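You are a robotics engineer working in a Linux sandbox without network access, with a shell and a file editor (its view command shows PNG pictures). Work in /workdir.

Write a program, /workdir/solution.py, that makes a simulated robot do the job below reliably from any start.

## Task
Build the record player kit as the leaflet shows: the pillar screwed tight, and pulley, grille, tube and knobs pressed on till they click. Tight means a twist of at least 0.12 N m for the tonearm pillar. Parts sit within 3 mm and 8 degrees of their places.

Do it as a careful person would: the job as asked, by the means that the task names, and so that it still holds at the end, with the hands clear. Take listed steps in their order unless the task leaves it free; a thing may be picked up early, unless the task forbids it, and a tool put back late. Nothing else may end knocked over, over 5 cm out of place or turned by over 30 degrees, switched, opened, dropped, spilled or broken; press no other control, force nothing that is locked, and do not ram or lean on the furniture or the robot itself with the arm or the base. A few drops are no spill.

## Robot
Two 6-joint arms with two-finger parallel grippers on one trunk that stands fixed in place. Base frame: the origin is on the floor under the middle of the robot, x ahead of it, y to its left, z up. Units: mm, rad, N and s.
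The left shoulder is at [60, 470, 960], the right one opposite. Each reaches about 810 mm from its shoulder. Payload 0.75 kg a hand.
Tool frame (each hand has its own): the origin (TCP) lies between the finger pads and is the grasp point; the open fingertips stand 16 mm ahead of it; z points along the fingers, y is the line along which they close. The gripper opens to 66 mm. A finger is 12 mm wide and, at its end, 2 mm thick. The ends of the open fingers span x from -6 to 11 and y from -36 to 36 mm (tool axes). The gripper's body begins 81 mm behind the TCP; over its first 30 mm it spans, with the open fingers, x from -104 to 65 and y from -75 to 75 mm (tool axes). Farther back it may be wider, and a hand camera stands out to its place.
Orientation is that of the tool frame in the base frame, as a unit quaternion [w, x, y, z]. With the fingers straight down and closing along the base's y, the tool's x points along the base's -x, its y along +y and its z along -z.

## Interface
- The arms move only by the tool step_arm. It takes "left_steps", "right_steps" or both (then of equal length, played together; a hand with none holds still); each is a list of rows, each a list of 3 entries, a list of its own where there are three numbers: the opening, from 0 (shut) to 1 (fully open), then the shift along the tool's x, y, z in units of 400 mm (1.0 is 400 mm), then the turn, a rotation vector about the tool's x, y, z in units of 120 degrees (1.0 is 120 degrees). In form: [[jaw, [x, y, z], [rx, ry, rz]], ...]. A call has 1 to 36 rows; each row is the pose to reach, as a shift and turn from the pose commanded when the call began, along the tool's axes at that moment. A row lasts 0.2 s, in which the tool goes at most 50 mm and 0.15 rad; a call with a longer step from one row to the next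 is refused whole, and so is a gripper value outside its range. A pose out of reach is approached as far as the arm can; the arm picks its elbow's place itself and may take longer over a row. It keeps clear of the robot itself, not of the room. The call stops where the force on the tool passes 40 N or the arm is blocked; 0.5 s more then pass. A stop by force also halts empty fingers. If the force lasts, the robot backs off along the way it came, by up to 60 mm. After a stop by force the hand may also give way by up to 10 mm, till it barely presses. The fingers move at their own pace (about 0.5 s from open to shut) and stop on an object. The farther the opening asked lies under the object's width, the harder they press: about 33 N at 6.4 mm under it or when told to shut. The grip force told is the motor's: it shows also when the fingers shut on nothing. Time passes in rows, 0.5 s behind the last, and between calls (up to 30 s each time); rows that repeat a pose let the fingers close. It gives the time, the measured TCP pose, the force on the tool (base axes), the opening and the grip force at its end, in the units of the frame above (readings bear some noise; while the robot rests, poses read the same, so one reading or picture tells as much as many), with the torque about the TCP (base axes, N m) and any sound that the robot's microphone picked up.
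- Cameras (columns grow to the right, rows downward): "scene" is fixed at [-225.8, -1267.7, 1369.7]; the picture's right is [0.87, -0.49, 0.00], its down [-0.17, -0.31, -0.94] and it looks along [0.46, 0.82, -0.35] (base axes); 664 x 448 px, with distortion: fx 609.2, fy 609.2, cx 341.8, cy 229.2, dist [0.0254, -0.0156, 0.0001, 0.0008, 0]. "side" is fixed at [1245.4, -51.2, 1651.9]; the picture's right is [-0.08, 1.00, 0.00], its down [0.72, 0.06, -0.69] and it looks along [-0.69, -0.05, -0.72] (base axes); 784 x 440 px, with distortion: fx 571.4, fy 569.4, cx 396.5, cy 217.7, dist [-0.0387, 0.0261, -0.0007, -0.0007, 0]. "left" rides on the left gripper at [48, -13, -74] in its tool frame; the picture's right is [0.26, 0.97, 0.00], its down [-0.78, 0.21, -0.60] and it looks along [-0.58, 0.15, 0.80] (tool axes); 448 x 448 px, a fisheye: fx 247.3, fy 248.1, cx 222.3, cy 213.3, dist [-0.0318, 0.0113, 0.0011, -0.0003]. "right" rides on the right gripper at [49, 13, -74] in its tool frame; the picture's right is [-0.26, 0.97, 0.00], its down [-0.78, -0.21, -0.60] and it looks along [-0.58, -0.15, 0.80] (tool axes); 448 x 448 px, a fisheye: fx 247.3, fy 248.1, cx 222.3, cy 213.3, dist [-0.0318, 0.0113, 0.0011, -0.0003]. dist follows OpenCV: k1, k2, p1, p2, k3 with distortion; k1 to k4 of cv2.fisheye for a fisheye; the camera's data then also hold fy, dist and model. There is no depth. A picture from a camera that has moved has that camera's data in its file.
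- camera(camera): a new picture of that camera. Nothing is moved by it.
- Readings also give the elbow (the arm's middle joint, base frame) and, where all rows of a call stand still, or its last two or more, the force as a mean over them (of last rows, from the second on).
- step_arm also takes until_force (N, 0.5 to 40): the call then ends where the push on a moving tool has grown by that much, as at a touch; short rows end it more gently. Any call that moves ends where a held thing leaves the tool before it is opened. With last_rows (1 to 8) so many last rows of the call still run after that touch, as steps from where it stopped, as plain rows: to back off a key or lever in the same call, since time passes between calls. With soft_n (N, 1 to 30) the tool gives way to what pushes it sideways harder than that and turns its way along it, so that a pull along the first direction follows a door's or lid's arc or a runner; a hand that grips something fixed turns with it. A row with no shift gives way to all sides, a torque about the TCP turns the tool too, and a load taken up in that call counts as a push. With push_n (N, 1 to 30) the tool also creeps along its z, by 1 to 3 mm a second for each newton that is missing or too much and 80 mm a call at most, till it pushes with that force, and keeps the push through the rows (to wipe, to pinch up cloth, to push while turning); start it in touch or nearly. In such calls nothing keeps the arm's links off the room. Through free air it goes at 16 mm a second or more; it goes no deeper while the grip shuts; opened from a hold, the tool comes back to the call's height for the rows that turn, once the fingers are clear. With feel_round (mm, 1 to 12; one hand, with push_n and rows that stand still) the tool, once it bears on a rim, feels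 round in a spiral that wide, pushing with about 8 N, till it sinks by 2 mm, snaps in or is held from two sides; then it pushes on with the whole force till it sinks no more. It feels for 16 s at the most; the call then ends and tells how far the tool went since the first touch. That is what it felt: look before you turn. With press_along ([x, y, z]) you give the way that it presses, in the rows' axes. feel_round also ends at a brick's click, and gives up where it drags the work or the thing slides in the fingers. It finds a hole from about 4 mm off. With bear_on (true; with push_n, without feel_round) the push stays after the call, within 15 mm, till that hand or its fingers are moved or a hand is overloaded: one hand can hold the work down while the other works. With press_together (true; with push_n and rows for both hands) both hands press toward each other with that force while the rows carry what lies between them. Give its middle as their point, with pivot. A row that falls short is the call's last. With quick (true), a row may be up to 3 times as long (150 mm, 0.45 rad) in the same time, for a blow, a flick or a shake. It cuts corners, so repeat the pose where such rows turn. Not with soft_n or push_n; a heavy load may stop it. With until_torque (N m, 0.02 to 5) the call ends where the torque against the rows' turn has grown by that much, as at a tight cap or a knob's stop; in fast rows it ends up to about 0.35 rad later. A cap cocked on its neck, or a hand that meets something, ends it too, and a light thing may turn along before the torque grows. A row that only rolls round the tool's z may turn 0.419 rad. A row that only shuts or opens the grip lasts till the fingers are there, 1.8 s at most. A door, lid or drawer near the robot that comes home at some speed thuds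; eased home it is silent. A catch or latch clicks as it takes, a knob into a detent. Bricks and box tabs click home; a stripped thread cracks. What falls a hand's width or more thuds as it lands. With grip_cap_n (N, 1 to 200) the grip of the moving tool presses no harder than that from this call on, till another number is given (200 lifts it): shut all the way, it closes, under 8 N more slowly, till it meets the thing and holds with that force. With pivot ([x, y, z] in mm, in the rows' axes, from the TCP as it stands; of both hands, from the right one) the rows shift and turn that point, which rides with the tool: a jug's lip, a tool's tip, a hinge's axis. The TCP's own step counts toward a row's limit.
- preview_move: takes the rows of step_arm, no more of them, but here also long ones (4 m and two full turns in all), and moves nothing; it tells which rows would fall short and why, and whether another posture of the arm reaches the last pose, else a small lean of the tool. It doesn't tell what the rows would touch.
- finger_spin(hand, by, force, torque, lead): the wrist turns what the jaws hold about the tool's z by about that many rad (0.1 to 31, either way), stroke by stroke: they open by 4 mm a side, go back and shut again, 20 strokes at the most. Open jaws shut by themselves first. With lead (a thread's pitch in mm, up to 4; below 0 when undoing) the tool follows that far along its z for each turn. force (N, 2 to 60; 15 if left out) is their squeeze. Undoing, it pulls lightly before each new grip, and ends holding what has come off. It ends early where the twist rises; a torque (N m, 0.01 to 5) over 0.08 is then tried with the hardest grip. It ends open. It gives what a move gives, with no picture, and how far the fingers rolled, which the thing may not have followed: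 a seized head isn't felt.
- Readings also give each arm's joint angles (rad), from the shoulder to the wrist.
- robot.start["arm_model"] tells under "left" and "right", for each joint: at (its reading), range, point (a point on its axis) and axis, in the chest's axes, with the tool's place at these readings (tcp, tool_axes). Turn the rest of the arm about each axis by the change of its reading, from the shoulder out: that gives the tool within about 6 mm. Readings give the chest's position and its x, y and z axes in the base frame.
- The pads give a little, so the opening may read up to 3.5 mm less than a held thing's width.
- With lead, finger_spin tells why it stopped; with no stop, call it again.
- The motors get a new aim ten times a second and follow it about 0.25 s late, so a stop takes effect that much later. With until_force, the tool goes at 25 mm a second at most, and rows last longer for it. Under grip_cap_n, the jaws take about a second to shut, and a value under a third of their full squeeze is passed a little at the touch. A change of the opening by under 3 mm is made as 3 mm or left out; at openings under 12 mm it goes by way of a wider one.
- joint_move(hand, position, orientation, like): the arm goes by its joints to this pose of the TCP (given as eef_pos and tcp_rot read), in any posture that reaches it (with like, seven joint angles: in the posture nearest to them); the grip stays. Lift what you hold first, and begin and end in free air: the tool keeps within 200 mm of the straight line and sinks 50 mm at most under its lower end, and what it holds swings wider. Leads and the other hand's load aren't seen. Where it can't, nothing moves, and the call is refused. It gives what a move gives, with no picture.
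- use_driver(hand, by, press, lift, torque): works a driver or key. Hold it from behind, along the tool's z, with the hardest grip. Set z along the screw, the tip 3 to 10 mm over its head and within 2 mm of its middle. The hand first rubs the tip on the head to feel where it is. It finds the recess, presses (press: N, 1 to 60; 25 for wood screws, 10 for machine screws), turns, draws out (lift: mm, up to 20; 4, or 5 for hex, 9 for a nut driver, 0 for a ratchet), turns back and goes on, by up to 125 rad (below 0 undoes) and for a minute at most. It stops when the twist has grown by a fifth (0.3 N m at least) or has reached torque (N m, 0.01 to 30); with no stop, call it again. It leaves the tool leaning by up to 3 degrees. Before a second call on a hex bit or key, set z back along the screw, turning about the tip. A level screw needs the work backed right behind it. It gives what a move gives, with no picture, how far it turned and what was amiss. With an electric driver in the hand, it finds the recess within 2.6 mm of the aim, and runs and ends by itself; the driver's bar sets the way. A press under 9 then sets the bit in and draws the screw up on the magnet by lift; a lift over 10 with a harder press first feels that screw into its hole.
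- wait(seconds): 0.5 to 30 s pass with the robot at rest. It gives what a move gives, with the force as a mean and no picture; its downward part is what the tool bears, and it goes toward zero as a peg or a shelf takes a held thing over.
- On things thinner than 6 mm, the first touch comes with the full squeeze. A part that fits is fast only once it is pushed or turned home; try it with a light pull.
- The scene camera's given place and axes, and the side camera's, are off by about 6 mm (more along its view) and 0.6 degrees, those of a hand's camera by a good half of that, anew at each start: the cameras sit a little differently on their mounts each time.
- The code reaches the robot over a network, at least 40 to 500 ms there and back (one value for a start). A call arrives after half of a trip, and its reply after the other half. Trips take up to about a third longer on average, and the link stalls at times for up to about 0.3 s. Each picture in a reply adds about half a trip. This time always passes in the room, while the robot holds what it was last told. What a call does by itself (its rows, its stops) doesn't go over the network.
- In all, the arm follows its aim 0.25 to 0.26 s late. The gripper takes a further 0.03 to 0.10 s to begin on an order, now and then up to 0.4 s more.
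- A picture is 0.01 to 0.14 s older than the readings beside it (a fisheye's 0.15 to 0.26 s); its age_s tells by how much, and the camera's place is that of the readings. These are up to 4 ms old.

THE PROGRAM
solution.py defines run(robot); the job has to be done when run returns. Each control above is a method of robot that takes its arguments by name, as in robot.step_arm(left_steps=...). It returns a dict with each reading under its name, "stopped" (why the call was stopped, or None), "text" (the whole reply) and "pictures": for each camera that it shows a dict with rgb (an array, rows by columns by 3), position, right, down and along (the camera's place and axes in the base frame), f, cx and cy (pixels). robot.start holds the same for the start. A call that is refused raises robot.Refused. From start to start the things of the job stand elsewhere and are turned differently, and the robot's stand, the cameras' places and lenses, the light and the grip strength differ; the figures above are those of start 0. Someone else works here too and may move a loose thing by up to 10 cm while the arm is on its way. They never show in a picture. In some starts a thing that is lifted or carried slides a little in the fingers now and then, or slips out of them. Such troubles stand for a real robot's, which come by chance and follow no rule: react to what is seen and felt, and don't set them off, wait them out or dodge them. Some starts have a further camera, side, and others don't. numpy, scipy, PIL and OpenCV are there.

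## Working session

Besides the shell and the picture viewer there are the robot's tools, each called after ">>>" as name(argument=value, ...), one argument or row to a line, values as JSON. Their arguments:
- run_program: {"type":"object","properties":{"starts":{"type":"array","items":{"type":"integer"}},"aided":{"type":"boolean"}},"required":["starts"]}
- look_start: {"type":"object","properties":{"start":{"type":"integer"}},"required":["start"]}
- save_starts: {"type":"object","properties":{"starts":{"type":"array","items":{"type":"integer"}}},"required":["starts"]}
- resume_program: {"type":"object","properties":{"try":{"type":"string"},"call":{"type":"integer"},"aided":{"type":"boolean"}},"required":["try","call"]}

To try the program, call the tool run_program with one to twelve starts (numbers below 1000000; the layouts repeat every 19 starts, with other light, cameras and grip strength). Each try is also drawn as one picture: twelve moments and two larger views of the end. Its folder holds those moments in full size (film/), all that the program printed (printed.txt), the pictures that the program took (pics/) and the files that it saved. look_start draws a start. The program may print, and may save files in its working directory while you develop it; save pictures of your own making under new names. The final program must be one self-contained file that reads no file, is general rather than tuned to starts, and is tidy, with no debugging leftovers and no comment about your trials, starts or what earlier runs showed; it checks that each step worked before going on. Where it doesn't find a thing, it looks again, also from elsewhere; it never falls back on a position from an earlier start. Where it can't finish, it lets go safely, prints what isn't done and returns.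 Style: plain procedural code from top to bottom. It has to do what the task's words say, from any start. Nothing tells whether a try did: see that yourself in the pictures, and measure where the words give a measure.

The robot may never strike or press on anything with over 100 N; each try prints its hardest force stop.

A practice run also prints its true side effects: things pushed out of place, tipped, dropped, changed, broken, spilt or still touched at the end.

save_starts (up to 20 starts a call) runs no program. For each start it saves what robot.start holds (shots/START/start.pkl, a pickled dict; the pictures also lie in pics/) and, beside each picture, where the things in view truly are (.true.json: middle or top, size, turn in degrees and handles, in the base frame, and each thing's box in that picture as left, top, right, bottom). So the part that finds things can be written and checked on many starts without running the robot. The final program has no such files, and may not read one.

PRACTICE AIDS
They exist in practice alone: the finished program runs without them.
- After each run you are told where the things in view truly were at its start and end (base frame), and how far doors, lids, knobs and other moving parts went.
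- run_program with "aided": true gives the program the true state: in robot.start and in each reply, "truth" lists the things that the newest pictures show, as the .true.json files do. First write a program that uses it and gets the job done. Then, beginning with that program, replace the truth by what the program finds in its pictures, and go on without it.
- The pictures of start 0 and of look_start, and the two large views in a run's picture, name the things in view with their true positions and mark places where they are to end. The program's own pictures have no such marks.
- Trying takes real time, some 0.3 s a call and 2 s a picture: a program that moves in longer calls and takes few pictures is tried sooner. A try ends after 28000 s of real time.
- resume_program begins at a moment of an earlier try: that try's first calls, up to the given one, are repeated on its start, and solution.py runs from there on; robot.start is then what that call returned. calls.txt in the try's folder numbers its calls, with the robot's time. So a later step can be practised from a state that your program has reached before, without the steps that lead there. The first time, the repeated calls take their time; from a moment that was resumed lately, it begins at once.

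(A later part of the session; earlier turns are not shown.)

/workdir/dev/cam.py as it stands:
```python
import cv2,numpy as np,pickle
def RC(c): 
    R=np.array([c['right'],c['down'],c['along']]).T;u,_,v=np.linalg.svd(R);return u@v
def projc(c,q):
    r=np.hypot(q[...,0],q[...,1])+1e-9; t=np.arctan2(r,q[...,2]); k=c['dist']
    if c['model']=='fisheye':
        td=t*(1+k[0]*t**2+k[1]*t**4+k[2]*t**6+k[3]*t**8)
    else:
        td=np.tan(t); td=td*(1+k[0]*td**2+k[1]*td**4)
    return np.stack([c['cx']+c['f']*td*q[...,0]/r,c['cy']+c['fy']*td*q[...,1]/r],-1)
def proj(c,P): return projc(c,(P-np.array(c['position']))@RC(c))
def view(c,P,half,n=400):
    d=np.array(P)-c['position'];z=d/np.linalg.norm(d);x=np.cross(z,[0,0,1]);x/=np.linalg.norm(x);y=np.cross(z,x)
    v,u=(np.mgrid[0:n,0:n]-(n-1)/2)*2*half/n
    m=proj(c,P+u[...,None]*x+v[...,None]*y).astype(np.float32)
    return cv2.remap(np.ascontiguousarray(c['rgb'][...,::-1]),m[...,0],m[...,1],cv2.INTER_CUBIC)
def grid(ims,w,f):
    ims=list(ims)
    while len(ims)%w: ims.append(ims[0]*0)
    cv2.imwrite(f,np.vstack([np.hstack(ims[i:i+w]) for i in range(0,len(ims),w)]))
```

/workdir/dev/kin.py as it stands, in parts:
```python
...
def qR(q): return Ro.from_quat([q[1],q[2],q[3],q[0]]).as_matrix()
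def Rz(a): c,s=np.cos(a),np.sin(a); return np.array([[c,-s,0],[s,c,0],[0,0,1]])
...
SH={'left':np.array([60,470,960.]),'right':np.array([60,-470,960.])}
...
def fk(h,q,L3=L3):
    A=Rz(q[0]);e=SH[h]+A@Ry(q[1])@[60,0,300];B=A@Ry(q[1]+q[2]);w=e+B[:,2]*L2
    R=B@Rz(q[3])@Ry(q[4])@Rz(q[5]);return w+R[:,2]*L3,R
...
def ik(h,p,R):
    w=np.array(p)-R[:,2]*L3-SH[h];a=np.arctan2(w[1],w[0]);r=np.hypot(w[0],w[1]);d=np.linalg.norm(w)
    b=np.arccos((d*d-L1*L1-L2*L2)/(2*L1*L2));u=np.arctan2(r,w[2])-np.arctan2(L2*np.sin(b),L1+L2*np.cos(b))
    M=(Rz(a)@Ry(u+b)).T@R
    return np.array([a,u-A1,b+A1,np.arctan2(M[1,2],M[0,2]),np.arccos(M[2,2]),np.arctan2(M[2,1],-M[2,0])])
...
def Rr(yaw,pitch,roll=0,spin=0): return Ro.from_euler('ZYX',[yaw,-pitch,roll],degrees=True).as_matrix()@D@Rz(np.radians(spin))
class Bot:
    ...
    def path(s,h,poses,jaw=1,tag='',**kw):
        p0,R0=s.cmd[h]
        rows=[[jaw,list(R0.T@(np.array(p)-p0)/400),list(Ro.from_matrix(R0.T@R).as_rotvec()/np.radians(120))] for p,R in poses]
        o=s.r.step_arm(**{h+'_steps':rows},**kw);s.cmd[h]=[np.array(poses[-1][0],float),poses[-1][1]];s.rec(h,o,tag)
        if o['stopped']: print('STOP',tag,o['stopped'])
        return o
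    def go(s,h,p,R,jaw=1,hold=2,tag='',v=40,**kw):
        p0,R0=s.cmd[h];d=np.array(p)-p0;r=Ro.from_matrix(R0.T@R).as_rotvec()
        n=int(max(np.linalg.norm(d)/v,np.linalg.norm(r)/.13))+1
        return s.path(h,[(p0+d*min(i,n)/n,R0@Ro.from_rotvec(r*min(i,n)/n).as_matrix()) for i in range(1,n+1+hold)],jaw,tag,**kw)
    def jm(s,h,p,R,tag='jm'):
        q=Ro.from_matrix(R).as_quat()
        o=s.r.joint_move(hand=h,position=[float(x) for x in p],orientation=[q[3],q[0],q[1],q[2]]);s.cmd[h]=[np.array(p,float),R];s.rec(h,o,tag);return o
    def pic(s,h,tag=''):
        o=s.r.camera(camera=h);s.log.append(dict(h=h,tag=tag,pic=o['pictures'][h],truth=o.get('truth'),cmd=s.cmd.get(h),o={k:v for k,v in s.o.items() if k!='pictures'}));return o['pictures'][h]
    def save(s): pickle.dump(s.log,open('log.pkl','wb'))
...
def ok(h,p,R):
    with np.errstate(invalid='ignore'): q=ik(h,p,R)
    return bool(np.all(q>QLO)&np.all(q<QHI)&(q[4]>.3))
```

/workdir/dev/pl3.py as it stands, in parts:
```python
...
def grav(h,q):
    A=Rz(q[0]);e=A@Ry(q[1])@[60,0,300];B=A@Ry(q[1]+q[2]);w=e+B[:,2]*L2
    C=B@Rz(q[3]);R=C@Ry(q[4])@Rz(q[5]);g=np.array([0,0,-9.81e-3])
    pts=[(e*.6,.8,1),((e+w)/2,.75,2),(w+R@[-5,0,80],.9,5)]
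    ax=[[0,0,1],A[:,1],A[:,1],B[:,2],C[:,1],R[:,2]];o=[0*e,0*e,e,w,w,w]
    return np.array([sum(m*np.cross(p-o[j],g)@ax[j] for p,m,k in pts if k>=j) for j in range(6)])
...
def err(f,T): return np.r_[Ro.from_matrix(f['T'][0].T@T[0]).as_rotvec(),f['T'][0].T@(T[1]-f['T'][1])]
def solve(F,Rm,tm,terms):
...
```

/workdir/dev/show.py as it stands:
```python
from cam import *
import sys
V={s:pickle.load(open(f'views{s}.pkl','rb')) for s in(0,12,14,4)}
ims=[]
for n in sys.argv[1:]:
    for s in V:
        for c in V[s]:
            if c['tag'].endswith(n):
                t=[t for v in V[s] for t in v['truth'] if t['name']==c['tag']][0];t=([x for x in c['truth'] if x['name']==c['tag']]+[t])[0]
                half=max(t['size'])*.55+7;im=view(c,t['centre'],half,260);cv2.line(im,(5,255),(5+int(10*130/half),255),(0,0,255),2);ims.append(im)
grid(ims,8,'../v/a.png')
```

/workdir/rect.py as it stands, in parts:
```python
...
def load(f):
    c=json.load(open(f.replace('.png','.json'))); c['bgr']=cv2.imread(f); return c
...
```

View /workdir/v/a.png

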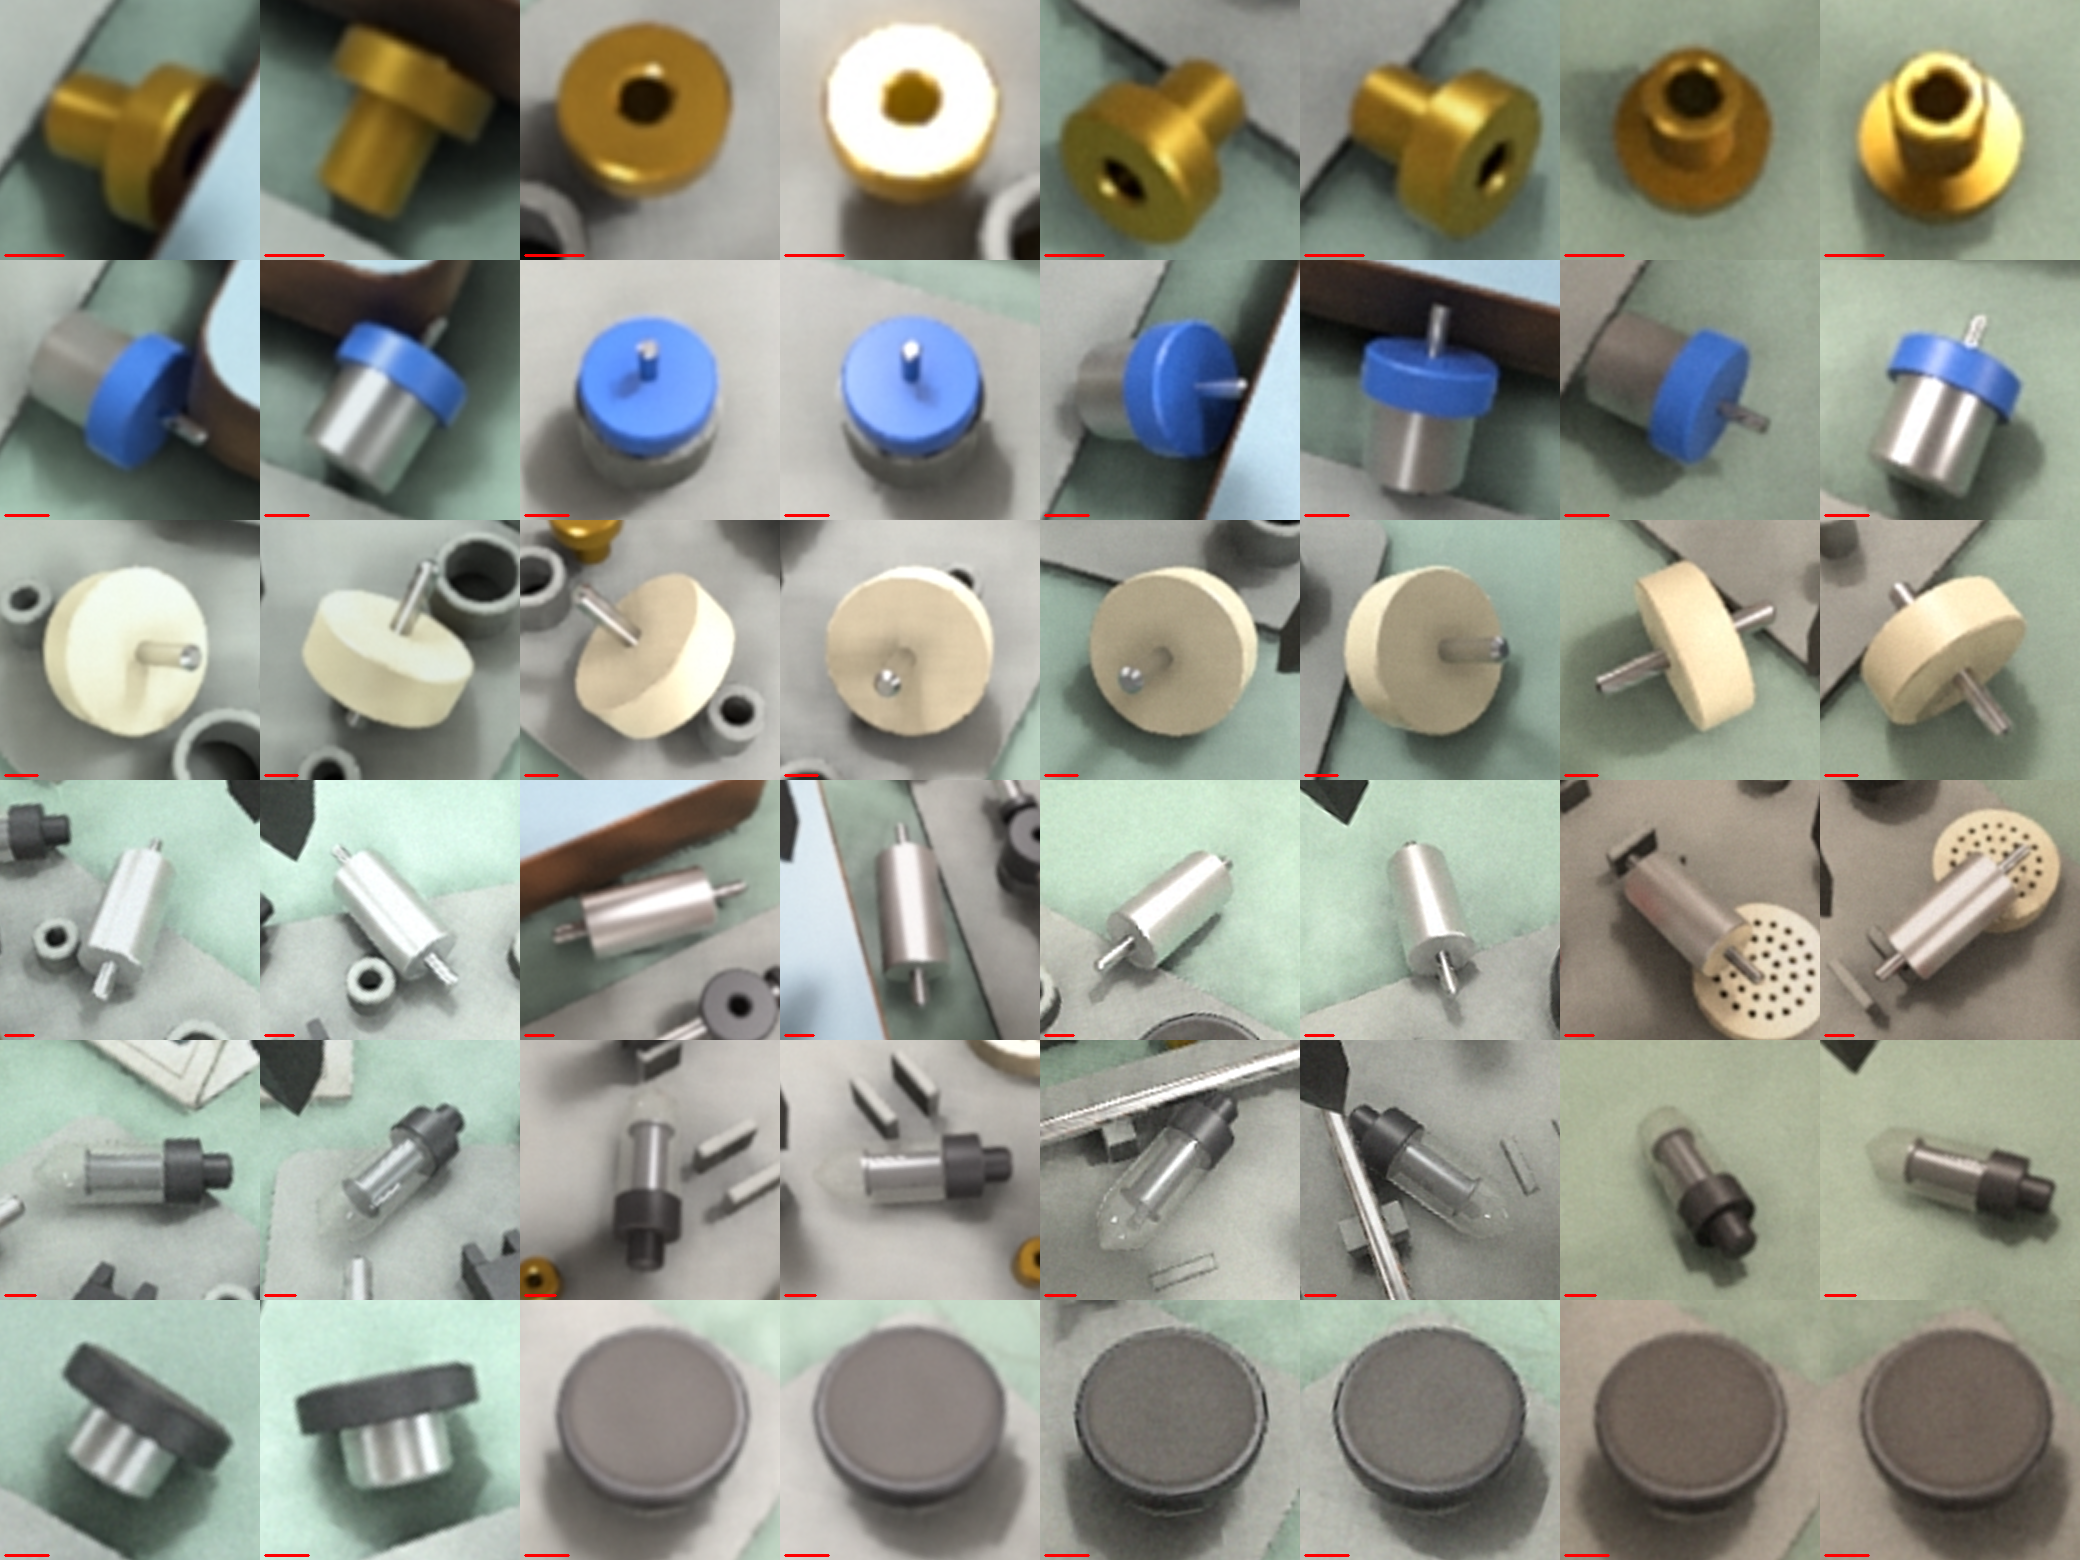

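```bash
cd /workdir/dev
python3 show.py rest counterweight cartridge pulley; python3 - <<'E'
from cam import *
V={s:pickle.load(open(f'views{s}.pkl','rb')) for s in(0,12,14,4)}
def best(s,P,n,half,lim=200):
    C=[c for c in V[s] if np.linalg.norm(proj(c,np.array(P,float))-[222,130])<150 and proj(c,np.array(P,float))[1]<lim and proj(c,np.array(P,float))[1]>25 and c['jaw']>60]
    C.sort(key=lambda c:np.linalg.norm(c['position']-P));return [view(c,P,half,260) for c in C[:n]]
ims=best(12,[463,-195,762],2,25)+best(14,[463,-245,762],2,25)+best(0,[463,-145,762],2,25)+best(4,[463,-195,762],2,25)
ims+=best(12,[615,-195,764],4,38)+best(0,[615,-145,764],4,38)
ims+=best(4,[458,-242,754],2,20)+best(4,[391,-224,751],2,20)+best(0,[405,-128,755],2,20)+best(0,[490,-380,752],2,20,300)
ims+=best(0,[510,-47,790],4,20)+best(0,[532,163,790],4,20)
a=cv2.imread('../v/a.png');grid(ims,8,'../v/b.png');cv2.imwrite('../v/a.png',np.vstack([a,cv2.imread('../v/b.png')]))
E
```

```text
(no output)
```

View /workdir/v/a.png

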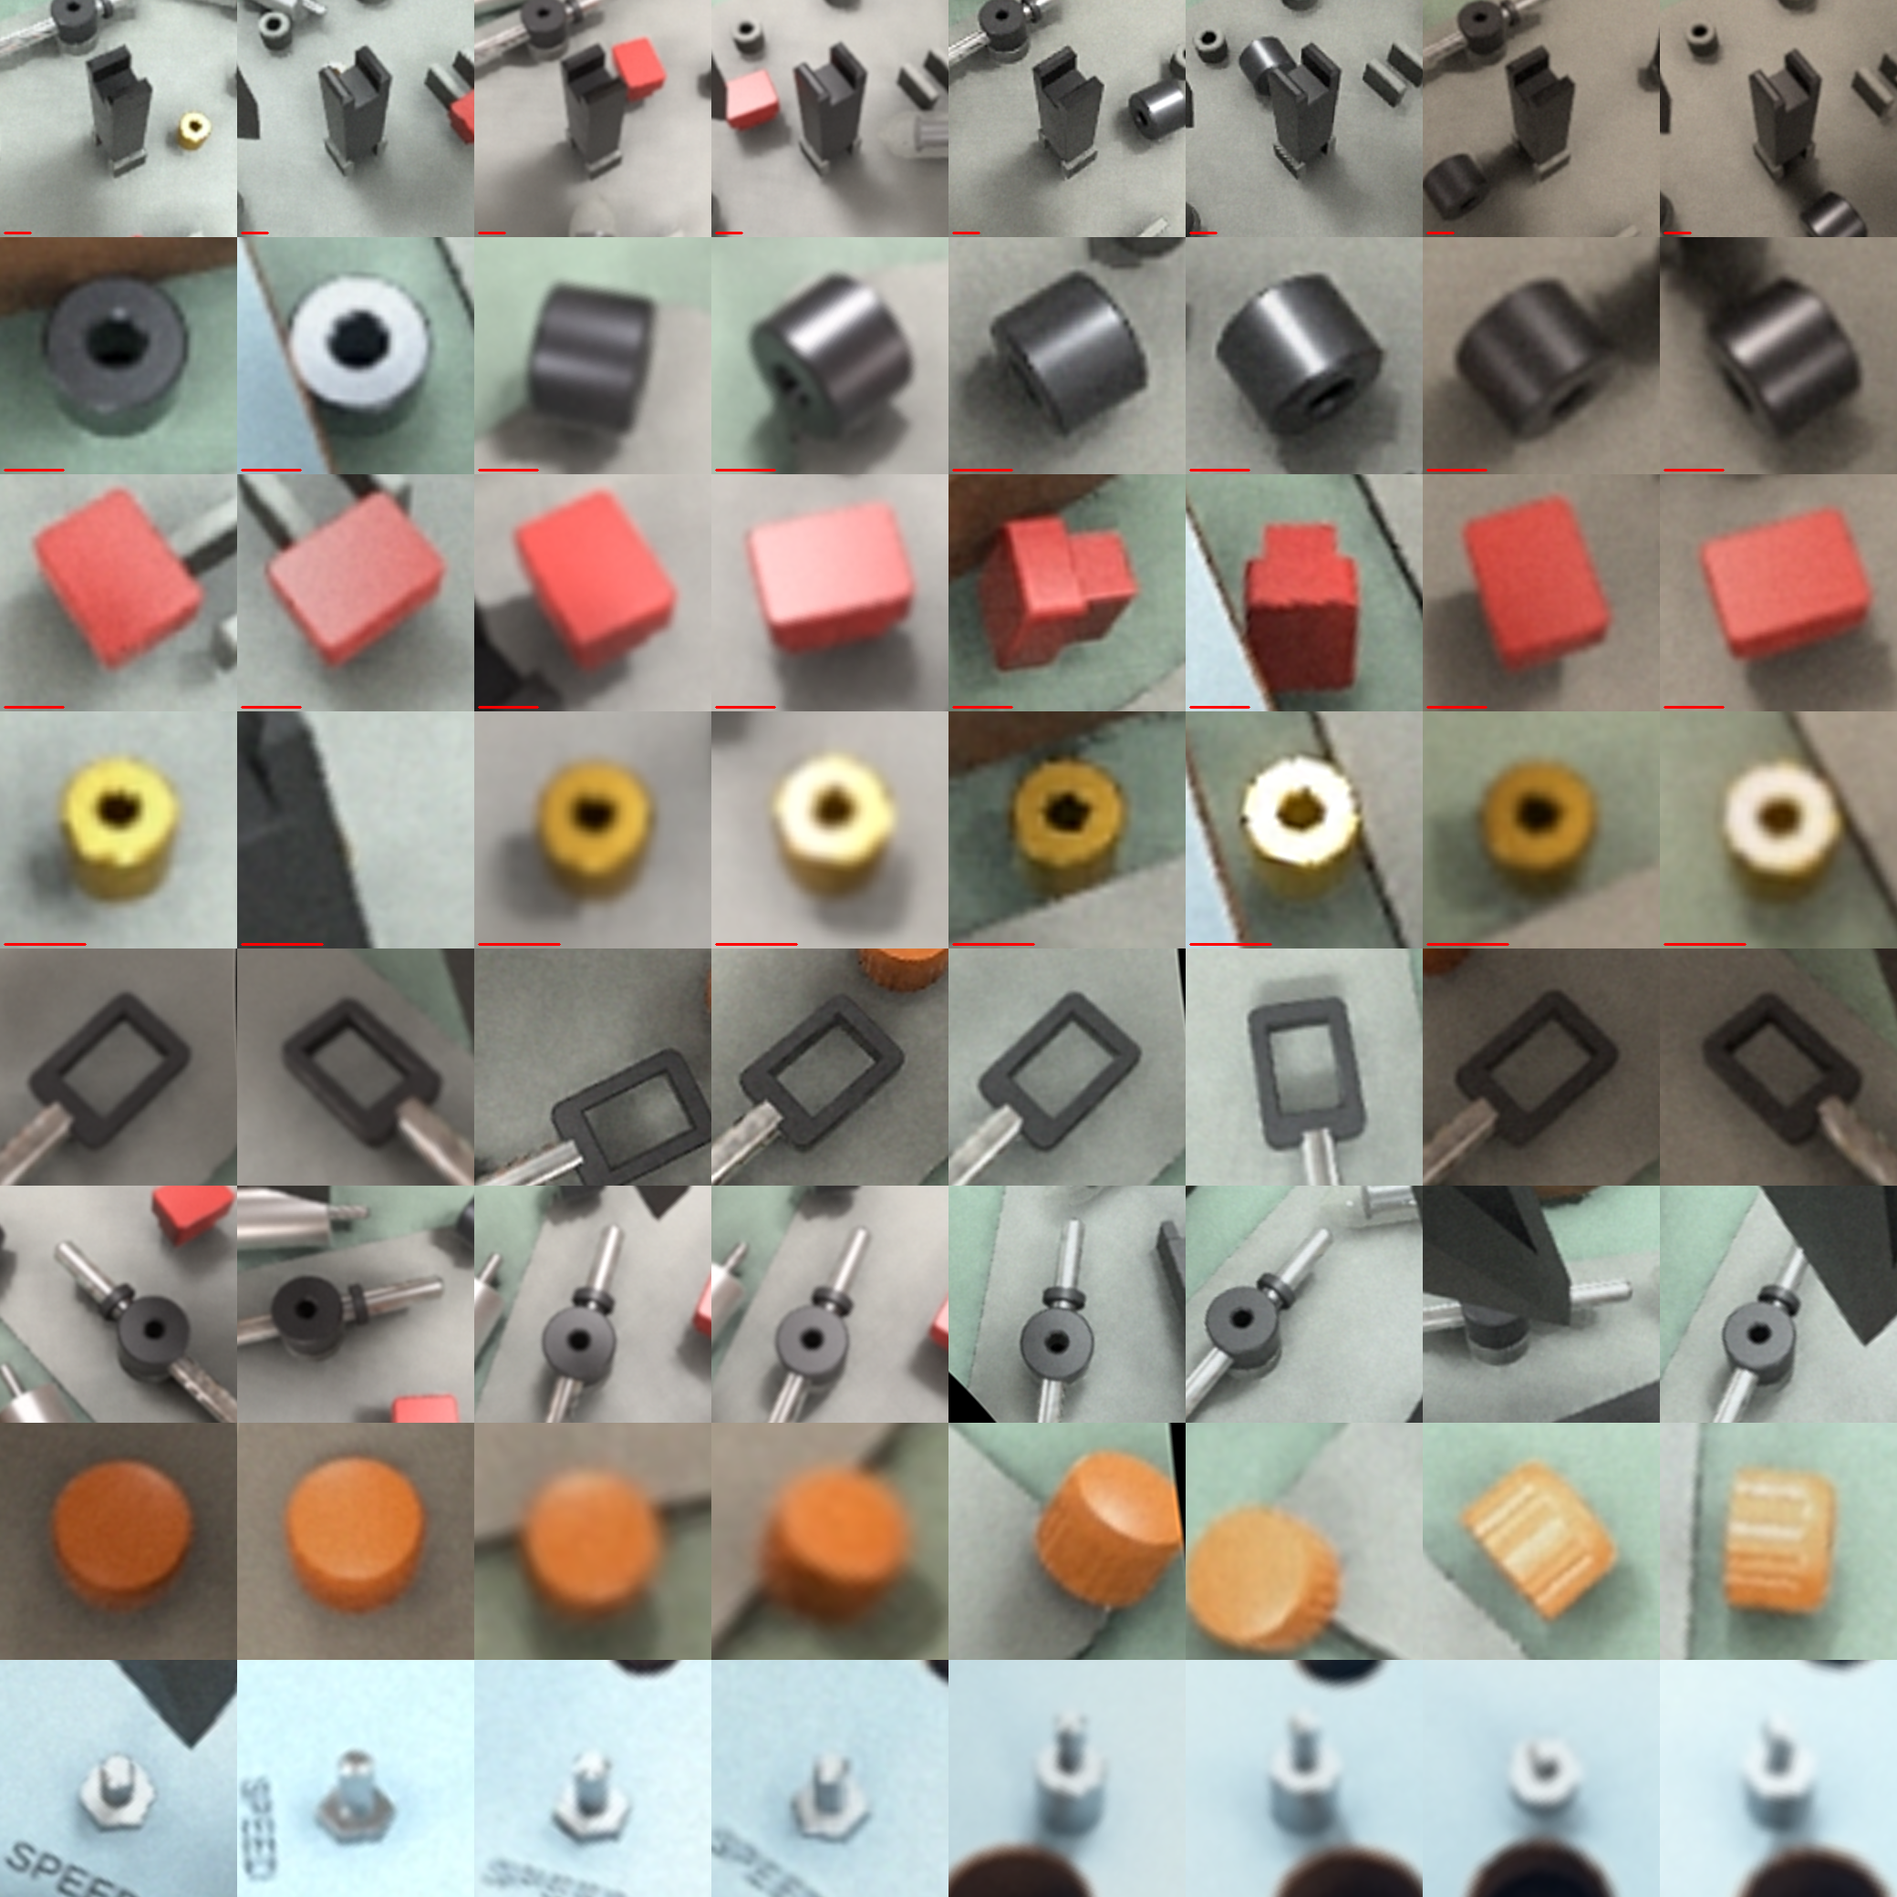

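```bash
cd /workdir/dev; cat > an2.py <<'E'
from kin import *
from pl3 import grav
np.set_printoptions(precision=1,suppress=True,linewidth=200)
for run in ['003_start0','003_start3','003_start11','004_start12','004_start4']:
  L=pickle.load(open(f'/workdir/runs/{run}/log.pkl','rb'))
  for h in('left','right'):
    E=[e for e in L if e['h']==h and 'pic' not in e and e['tag'] not in('wait','still')]
    if not E: continue
    q=np.array([ik(h,e['o'][h+'_eef_pos'],qR(e['o'][h+'_tcp_rot'])) for e in E]);qc=np.array([ik(h,*e['cmd']) for e in E]);tag=np.array([e['tag'] for e in E])[1:]
    dq=np.diff(q,axis=0);err=(qc-q)[1:]*1000;tau=np.array([grav(h,x) for x in q[1:]])
    for name,sel in(('ramp',tag=='ramp'),('big',tag!='ramp')):
        if not sel.any(): continue
        out=''
        for j in range(6):
            m=sel&(abs(dq[:,j])>(.0025 if name=='ramp' else .02))&np.isfinite(err[:,j])&(q[1:,2]>.5);X=np.c_[np.sign(dq[m,j]),tau[m,j],np.ones(m.sum())];c=np.linalg.solve(X.T@X+1e-4*np.eye(3),X.T@err[m,j]);out+=f' {c} {np.std(err[m,j]-X@c):.1f} |'
        print(run[4:],h,name,out)
E
python3 an2.py
python3 - <<'E'
from cam import *
def mos(V,x0,x1,y0,y1,z,s,pw=6):
    X,Y=np.mgrid[x1:x0:-s,y1:y0:-s];P=np.stack([X,Y,X*0+z],-1);A=0;W=1e-30
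    for h in('left','right'):
        mask=(np.percentile([c['rgb'].max(2) for c in V if c['h']==h and c['jaw']>60],60,axis=0)>110).astype(np.uint8);mask=cv2.blur(cv2.erode(mask,np.ones((21,21))).astype(np.float32),(11,11))
        for c in V:
            if c['h']!=h or c['jaw']<60: continue
            m=proj(c,P).astype(np.float32);d=P-c['position'];r=np.linalg.norm(d,axis=-1)
            w=cv2.remap(mask,m[...,0],m[...,1],1)*(-d[...,2]/r)**12*(100/r)**pw
            A=A+w[...,None]*cv2.remap(np.ascontiguousarray(c['rgb'][...,::-1]),m[...,0],m[...,1],cv2.INTER_CUBIC);W=W+w
    im=(A/W[...,None]).astype(np.uint8)
    for x in range(x0,x1,50): cv2.putText(im,str(x),(0,int((x1-x)/s)),0,.45,(0,0,255))
    for y in range(y0,y1,50):
        cv2.putText(im,str(y),(int((y1-y)/s),12),0,.45,(0,0,255))
        for x in range(x0,x1,50): cv2.drawMarker(im,(int((y1-y)/s),int((x1-x)/s)),(0,0,255),0,7)
    return im
V=pickle.load(open('views4.pkl','rb'))
cv2.imwrite('../v/a.png',mos(V,100,850,-600,700,746,.75))
E
```

```text
start0 right ramp  [ 3.6  0.  -0.1] 1.2 | [10.4 -2.6 -1.9] 6.4 | [ 2.2 -6.8 13.1] 6.7 | [2.6 4.6 0.2] 2.0 | [  1.5 -17.7   1.2] 3.8 | [  4.8 143.3  -0.2] 2.8 |
start0 right big  [3.4 0.  1.6] 3.7 | [ 9.8 -0.9 -7.6] 3.9 | [ 10.4 -14.3  38. ] 6.6 | [  0.6 -21.6  -1.2] 4.2 | [  3.  -10.8   2.2] 4.6 | [   5.7 -247.3    4.1] 5.9 |
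start3 right ramp  [5.4 0.  0.4] 1.4 | [11.8 -2.6 -1.8] 4.0 | [  1.2   1.7 -14.4] 5.6 | [  2.8 -19.4  -0.2] 2.4 | [  1.  -15.4  -0.7] 3.3 | [   4.  -299.7    0.4] 2.9 |
start3 right big  [4.2 0.  1.4] 4.2 | [ 9.1 -1.4 -6.7] 4.8 | [  6.4   5.9 -29.8] 5.2 | [ 2.9 -9.3  0.5] 4.4 | [ -0.9 -22.2   0.9] 4.5 | [   5.5 -190.2    1.9] 6.4 |
start11 right ramp  [3.6 0.  0.1] 1.0 | [11.1 -2.5 -2.4] 3.1 | [ 1.8 -5.1  8.7] 4.7 | [2.2 0.2 0.7] 2.3 | [  1.3 -14.6  -0.5] 2.9 | [   4.5 -170.4    0. ] 2.7 |
start11 right big  [2.3 0.  0.3] 2.0 | [ 8.7 -1.9 -3.3] 3.0 | [ 5.6 -1.5 -5.2] 3.3 | [  0.3 -24.2   0.1] 3.2 | [ 0.2 -8.4  0.5] 2.8 | [   4.9 -127.4    0.4] 3.1 |
start12 left big  [4.9 0.  0.5] 2.4 | [10.4 -2.6  0.7] 4.2 | [ 6.1 -1.  -6.2] 5.8 | [  2.6 -14.3   1. ] 5.2 | [  1.1 -16.9   1.1] 4.7 | [  4.3 -39.7  -0.3] 5.4 |
start12 right big  [6.2 0.  0.2] 2.3 | [12.2 -3.   3.1] 3.9 | [ 7.7 -2.2 -2.4] 5.9 | [  2.4 -15.6  -0.6] 4.0 | [  2.3 -10.8   0.5] 4.9 | [   5.3 -114.9    0.3] 4.4 |
start4 left big  [ 4.7  0.  -1.2] 2.5 | [10.3 -2.4 -1. ] 3.8 | [ 7.1 -2.7  0.1] 4.6 | [  3.3 -12.4   0.8] 4.7 | [ 1.8 -4.6 -0.5] 3.4 | [  6.2 -55.4  -1.5] 5.2 |
start4 right big  [4.5 0.  0.2] 1.7 | [12.3 -2.7  1.9] 3.3 | [ 8.7 -3.6  3.1] 5.7 | [  2.  -13.8   1. ] 3.3 | [ 2.7 -1.4  0.3] 4.0 | [  5.  -29.6  -0.1] 3.8 |
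```

View /workdir/v/a.png

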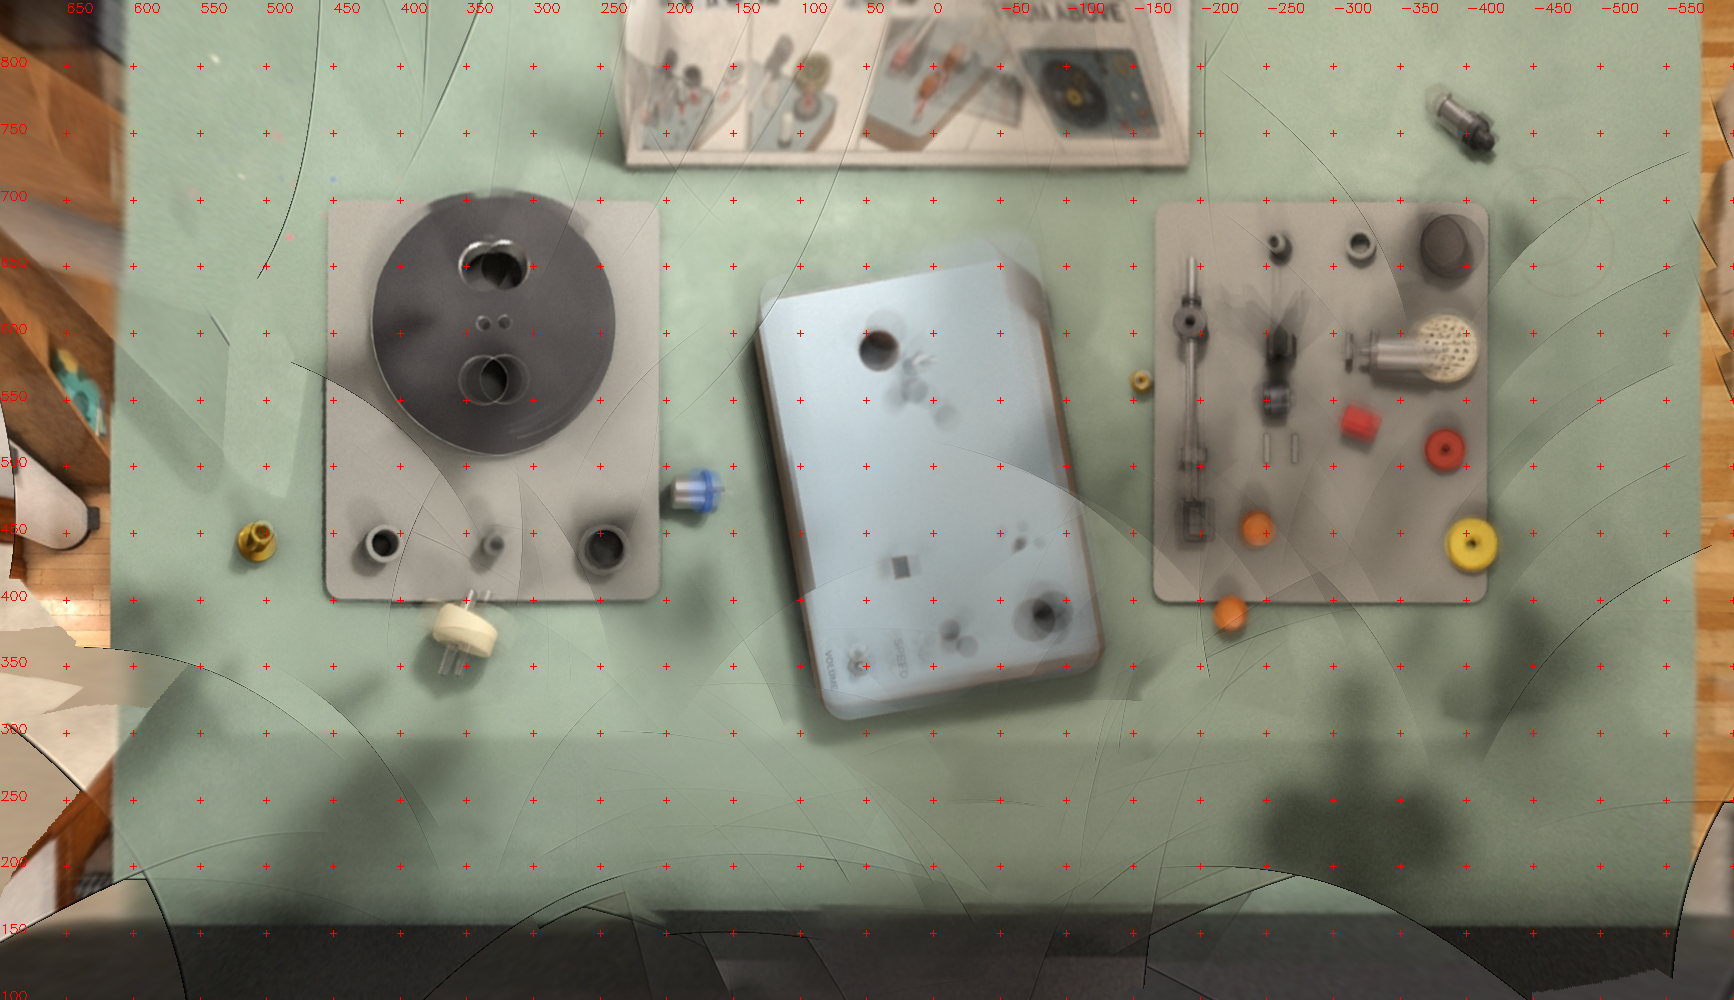

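```bash
cd /workdir; cat > solution.py <<'E'
import sys; sys.path.insert(0,'/workdir/dev')
from kin import *
def run(robot):
    b=Bot(robot);t=time.time()
    T={x['name']:x for x in robot.start['truth']}
    h='right';R=Rr(35,0);p=np.array([450,-200,900.])
    b.jm('left',[330,400,1000],D)
    b.jm(h,p+[0,0,60],R);b.go(h,p,R)
    for ax in([.82,.57,0],[-.57,.82,0],[0,0,-1]):
        ax=np.array(ax);p=p+ax*8;b.go(h,p,R,hold=1,tag='pre')
        for i in range(16): p=p+ax*.25;b.go(h,p,R,hold=1 if i<8 else 0,tag='fine')
    for v in (20,3,1):
      for i in range(6):
        b.go(h,p+[0,0,30],R,hold=0,tag='up');b.go(h,p,R,hold=1,v=v,tag='down%d'%v)
    for i in range(6):
        b.go(h,p+np.random.default_rng(i).uniform(-8,8,3),R,hold=0,tag='up');q=ik(h,p,R)
        b.path(h,[fk(h,q+(-1)**k*(1-k/11)*np.array([.012,.024,-.016,.008,.008,.012])) for k in range(12)],tag='dither')
    # gripper shape
    Rl=Rr(-90,50)
    b.jm('left',[330,150,960],Rl)
    for pitch in (0,45):
        for sp in range(-135,136,45):
            R=Rr(57,pitch,0,sp);b.jm(h,np.array([330,-50,1010])+R[:,2]*70,R);b.go(h,*b.cmd[h]);b.pic('left','shape')
    b.jm('left',[330,300,1000],D);b.jm('right',[330,-300,1000],D)
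    # drag
    pl=T['player plinth'];Rp=Rz(np.radians(pl['yaw']));c=np.r_[pl['centre'][:2],780]
    H={'left':c+Rp@[-105,-36,0],'right':c+Rp@[112,72,0]};Rs={}
    for h in H:
        az=np.degrees(np.arctan2(*(H[h]-SH[h])[1::-1]))
        for pitch in range(0,50,2):
            R=Rr(az,pitch);P=H[h]-R[:,2]*9
            if ok(h,P-[0,0,5],R): break
        print(h,pitch);b.jm(h,P+[0,0,90],R);b.go(h,P+[0,0,30],R);o=b.o;b.pic(h,'hole')
        e=P+[0,0,30]-o[h+'_eef_pos'];o=b.go(h,P+e-[0,0,5],R,v=4);b.pic(h,'hole');print(P,o[h+'_eef_pos'],o[h+'_ft_force']);Rs[h]=R
    for k in range(5):
        o=robot.step_arm(**{h+'_steps':[[0,list(Rs[h].T@[-5*i/400,0,0]),[0,0,0]] for i in range(1,9)] for h in H})
        print(o['stopped'],[(o[h+'_eef_pos'],o[h+'_ft_force']) for h in H],robot.camera(camera='side')['truth'][0])
    robot.step_arm(**{h+'_steps':[[0,list(Rs[h].T@[0,0,10*i/400]),[0,0,0]] for i in range(1,9)] for h in H})
    b.save();print(time.time()-t)
E
sed -i 's/b.go(h,P+\[0,0,30\],R)/b.go(h,P+[0,0,30],R,jaw=0,hold=4)/; s/R,v=4)/R,v=4,jaw=0)/' solution.py
```

```text
(no output)
```

>>> run_program(
  starts=[12],
  aided=true,
)

```text
start 12: the program ran to its end; ended at 258 s after 168 calls; force stops 0; side effects: none; picture: runs/005_start12/film.png
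truly, at the start (base frame, mm): player plinth middle [550.0, 20.0, 772.0], turned -90.0 degrees; brass bearing bush middle [464.0, 415.0, 759.0], turned 160.0 degrees; small motor middle [449.0, 243.0, 767.0], turned -84.0 degrees; rubber idler wheel middle [515.0, -383.0, 751.0], turned -90.0 degrees; drive hub middle [436.0, 359.0, 770.0], turned 154.0 degrees; turntable platter middle [600.0, 344.0, 765.0], turned 6.0 degrees; singles adapter middle [454.0, -393.0, 751.0], turned 19.0 degrees; forked arm rest middle [590.0, -260.0, 782.0], turned -90.0 degrees; tonearm middle [547.0, -195.0, 764.0], turned -90.0 degrees; counterweight middle [671.0, -173.0, 758.0], turned -147.0 degrees; pickup cartridge middle [625.0, -240.0, 758.0], turned 169.0 degrees; small speaker middle [665.0, -383.0, 758.0], turned -90.0 degrees; motor pulley middle [515.0, -320.0, 753.0], turned -90.0 degrees; tonearm pillar middle [595.0, -149.0, 751.0], turned 80.0 degrees; speaker grille middle [590.0, -383.0, 753.0], turned -90.0 degrees; amplifier tube middle [563.0, -307.0, 757.0], turned 56.0 degrees
truly, at the end (base frame, mm): player plinth middle [371.0, 22.0, 772.0], turned -90.0 degrees; brass bearing bush middle [464.0, 415.0, 759.0], turned 160.0 degrees; small motor middle [449.0, 243.0, 767.0], turned -84.0 degrees; rubber idler wheel middle [515.0, -383.0, 751.0], turned -90.0 degrees; drive hub middle [436.0, 359.0, 770.0], turned 154.0 degrees; turntable platter middle [600.0, 344.0, 765.0], turned 6.0 degrees; singles adapter middle [454.0, -393.0, 751.0], turned 19.0 degrees; forked arm rest middle [590.0, -260.0, 782.0], turned -90.0 degrees; tonearm middle [547.0, -195.0, 764.0], turned -90.0 degrees; counterweight middle [671.0, -173.0, 758.0], turned -147.0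 degrees; pickup cartridge middle [625.0, -240.0, 758.0], turned 169.0 degrees; small speaker middle [665.0, -383.0, 758.0], turned -90.0 degrees; motor pulley middle [515.0, -320.0, 753.0], turned -90.0 degrees; tonearm pillar middle [595.0, -149.0, 751.0], turned 80.0 degrees; speaker grille middle [590.0, -383.0, 753.0], turned -90.0 degrees; amplifier tube middle [563.0, -307.0, 757.0], turned 56.0 degrees
left 0
[514. 125. 789.] [514.6, 126.8, 784.8] [-5.6, 5.4, 4.1]
right 24
[618.96251249 -94.04300761 788.22190912] [621.4, -95.8, 785.8] [-8.0, -6.4, 6.7]
None [([490.5, 130.1, 787.7], [13.8, -7.1, 2.2]), ([594.2, -99.7, 790.6], [11.7, 5.1, 6.1])] {'name': 'player plinth', 'centre': [526.0, 21.0, 772.0], 'size': [300.0, 220.0, 64.0], 'yaw': -90.0, 'tilt': 0, 'foot_top_z': [740.0, 804.0]}
None [([455.5, 131.9, 793.4], [13.6, -4.8, 5.8]), ([558.7, -100.6, 794.2], [11.5, 5.4, 5.5])] {'name': 'player plinth', 'centre': [493.0, 22.0, 772.0], 'size': [300.0, 220.0, 64.0], 'yaw': -90.0, 'tilt': 0, 'foot_top_z': [740.0, 804.0]}
None [([420.7, 131.5, 794.5], [12.9, -3.8, 3.8]), ([523.2, -101.6, 795.6], [10.7, 3.0, 8.5])] {'name': 'player plinth', 'centre': [456.0, 22.0, 772.0], 'size': [300.0, 220.0, 64.0], 'yaw': -90.0, 'tilt': 0, 'foot_top_z': [740.0, 804.0]}
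None [([382.3, 131.2, 794.6], [13.0, -3.5, 6.8]), ([484.7, -100.7, 795.9], [11.3, 3.8, 4.9])] {'name': 'player plinth', 'centre': [417.0, 22.0, 772.0], 'size': [300.0, 220.0, 64.0], 'yaw': -90.0, 'tilt': 0, 'foot_top_z': [740.0, 804.0]}
None [([343.8, 128.9, 794.7], [12.4, -3.3, 3.5]), ([445.7, -100.3, 796.4], [12.3, 4.1, 4.3])] {'name': 'player plinth', 'centre': [379.0, 21.0, 772.0], 'size': [300.0, 220.0, 64.0], 'yaw': -90.0, 'tilt': 0, 'foot_top_z': [740.0, 804.0]}
192.1990451812744
```

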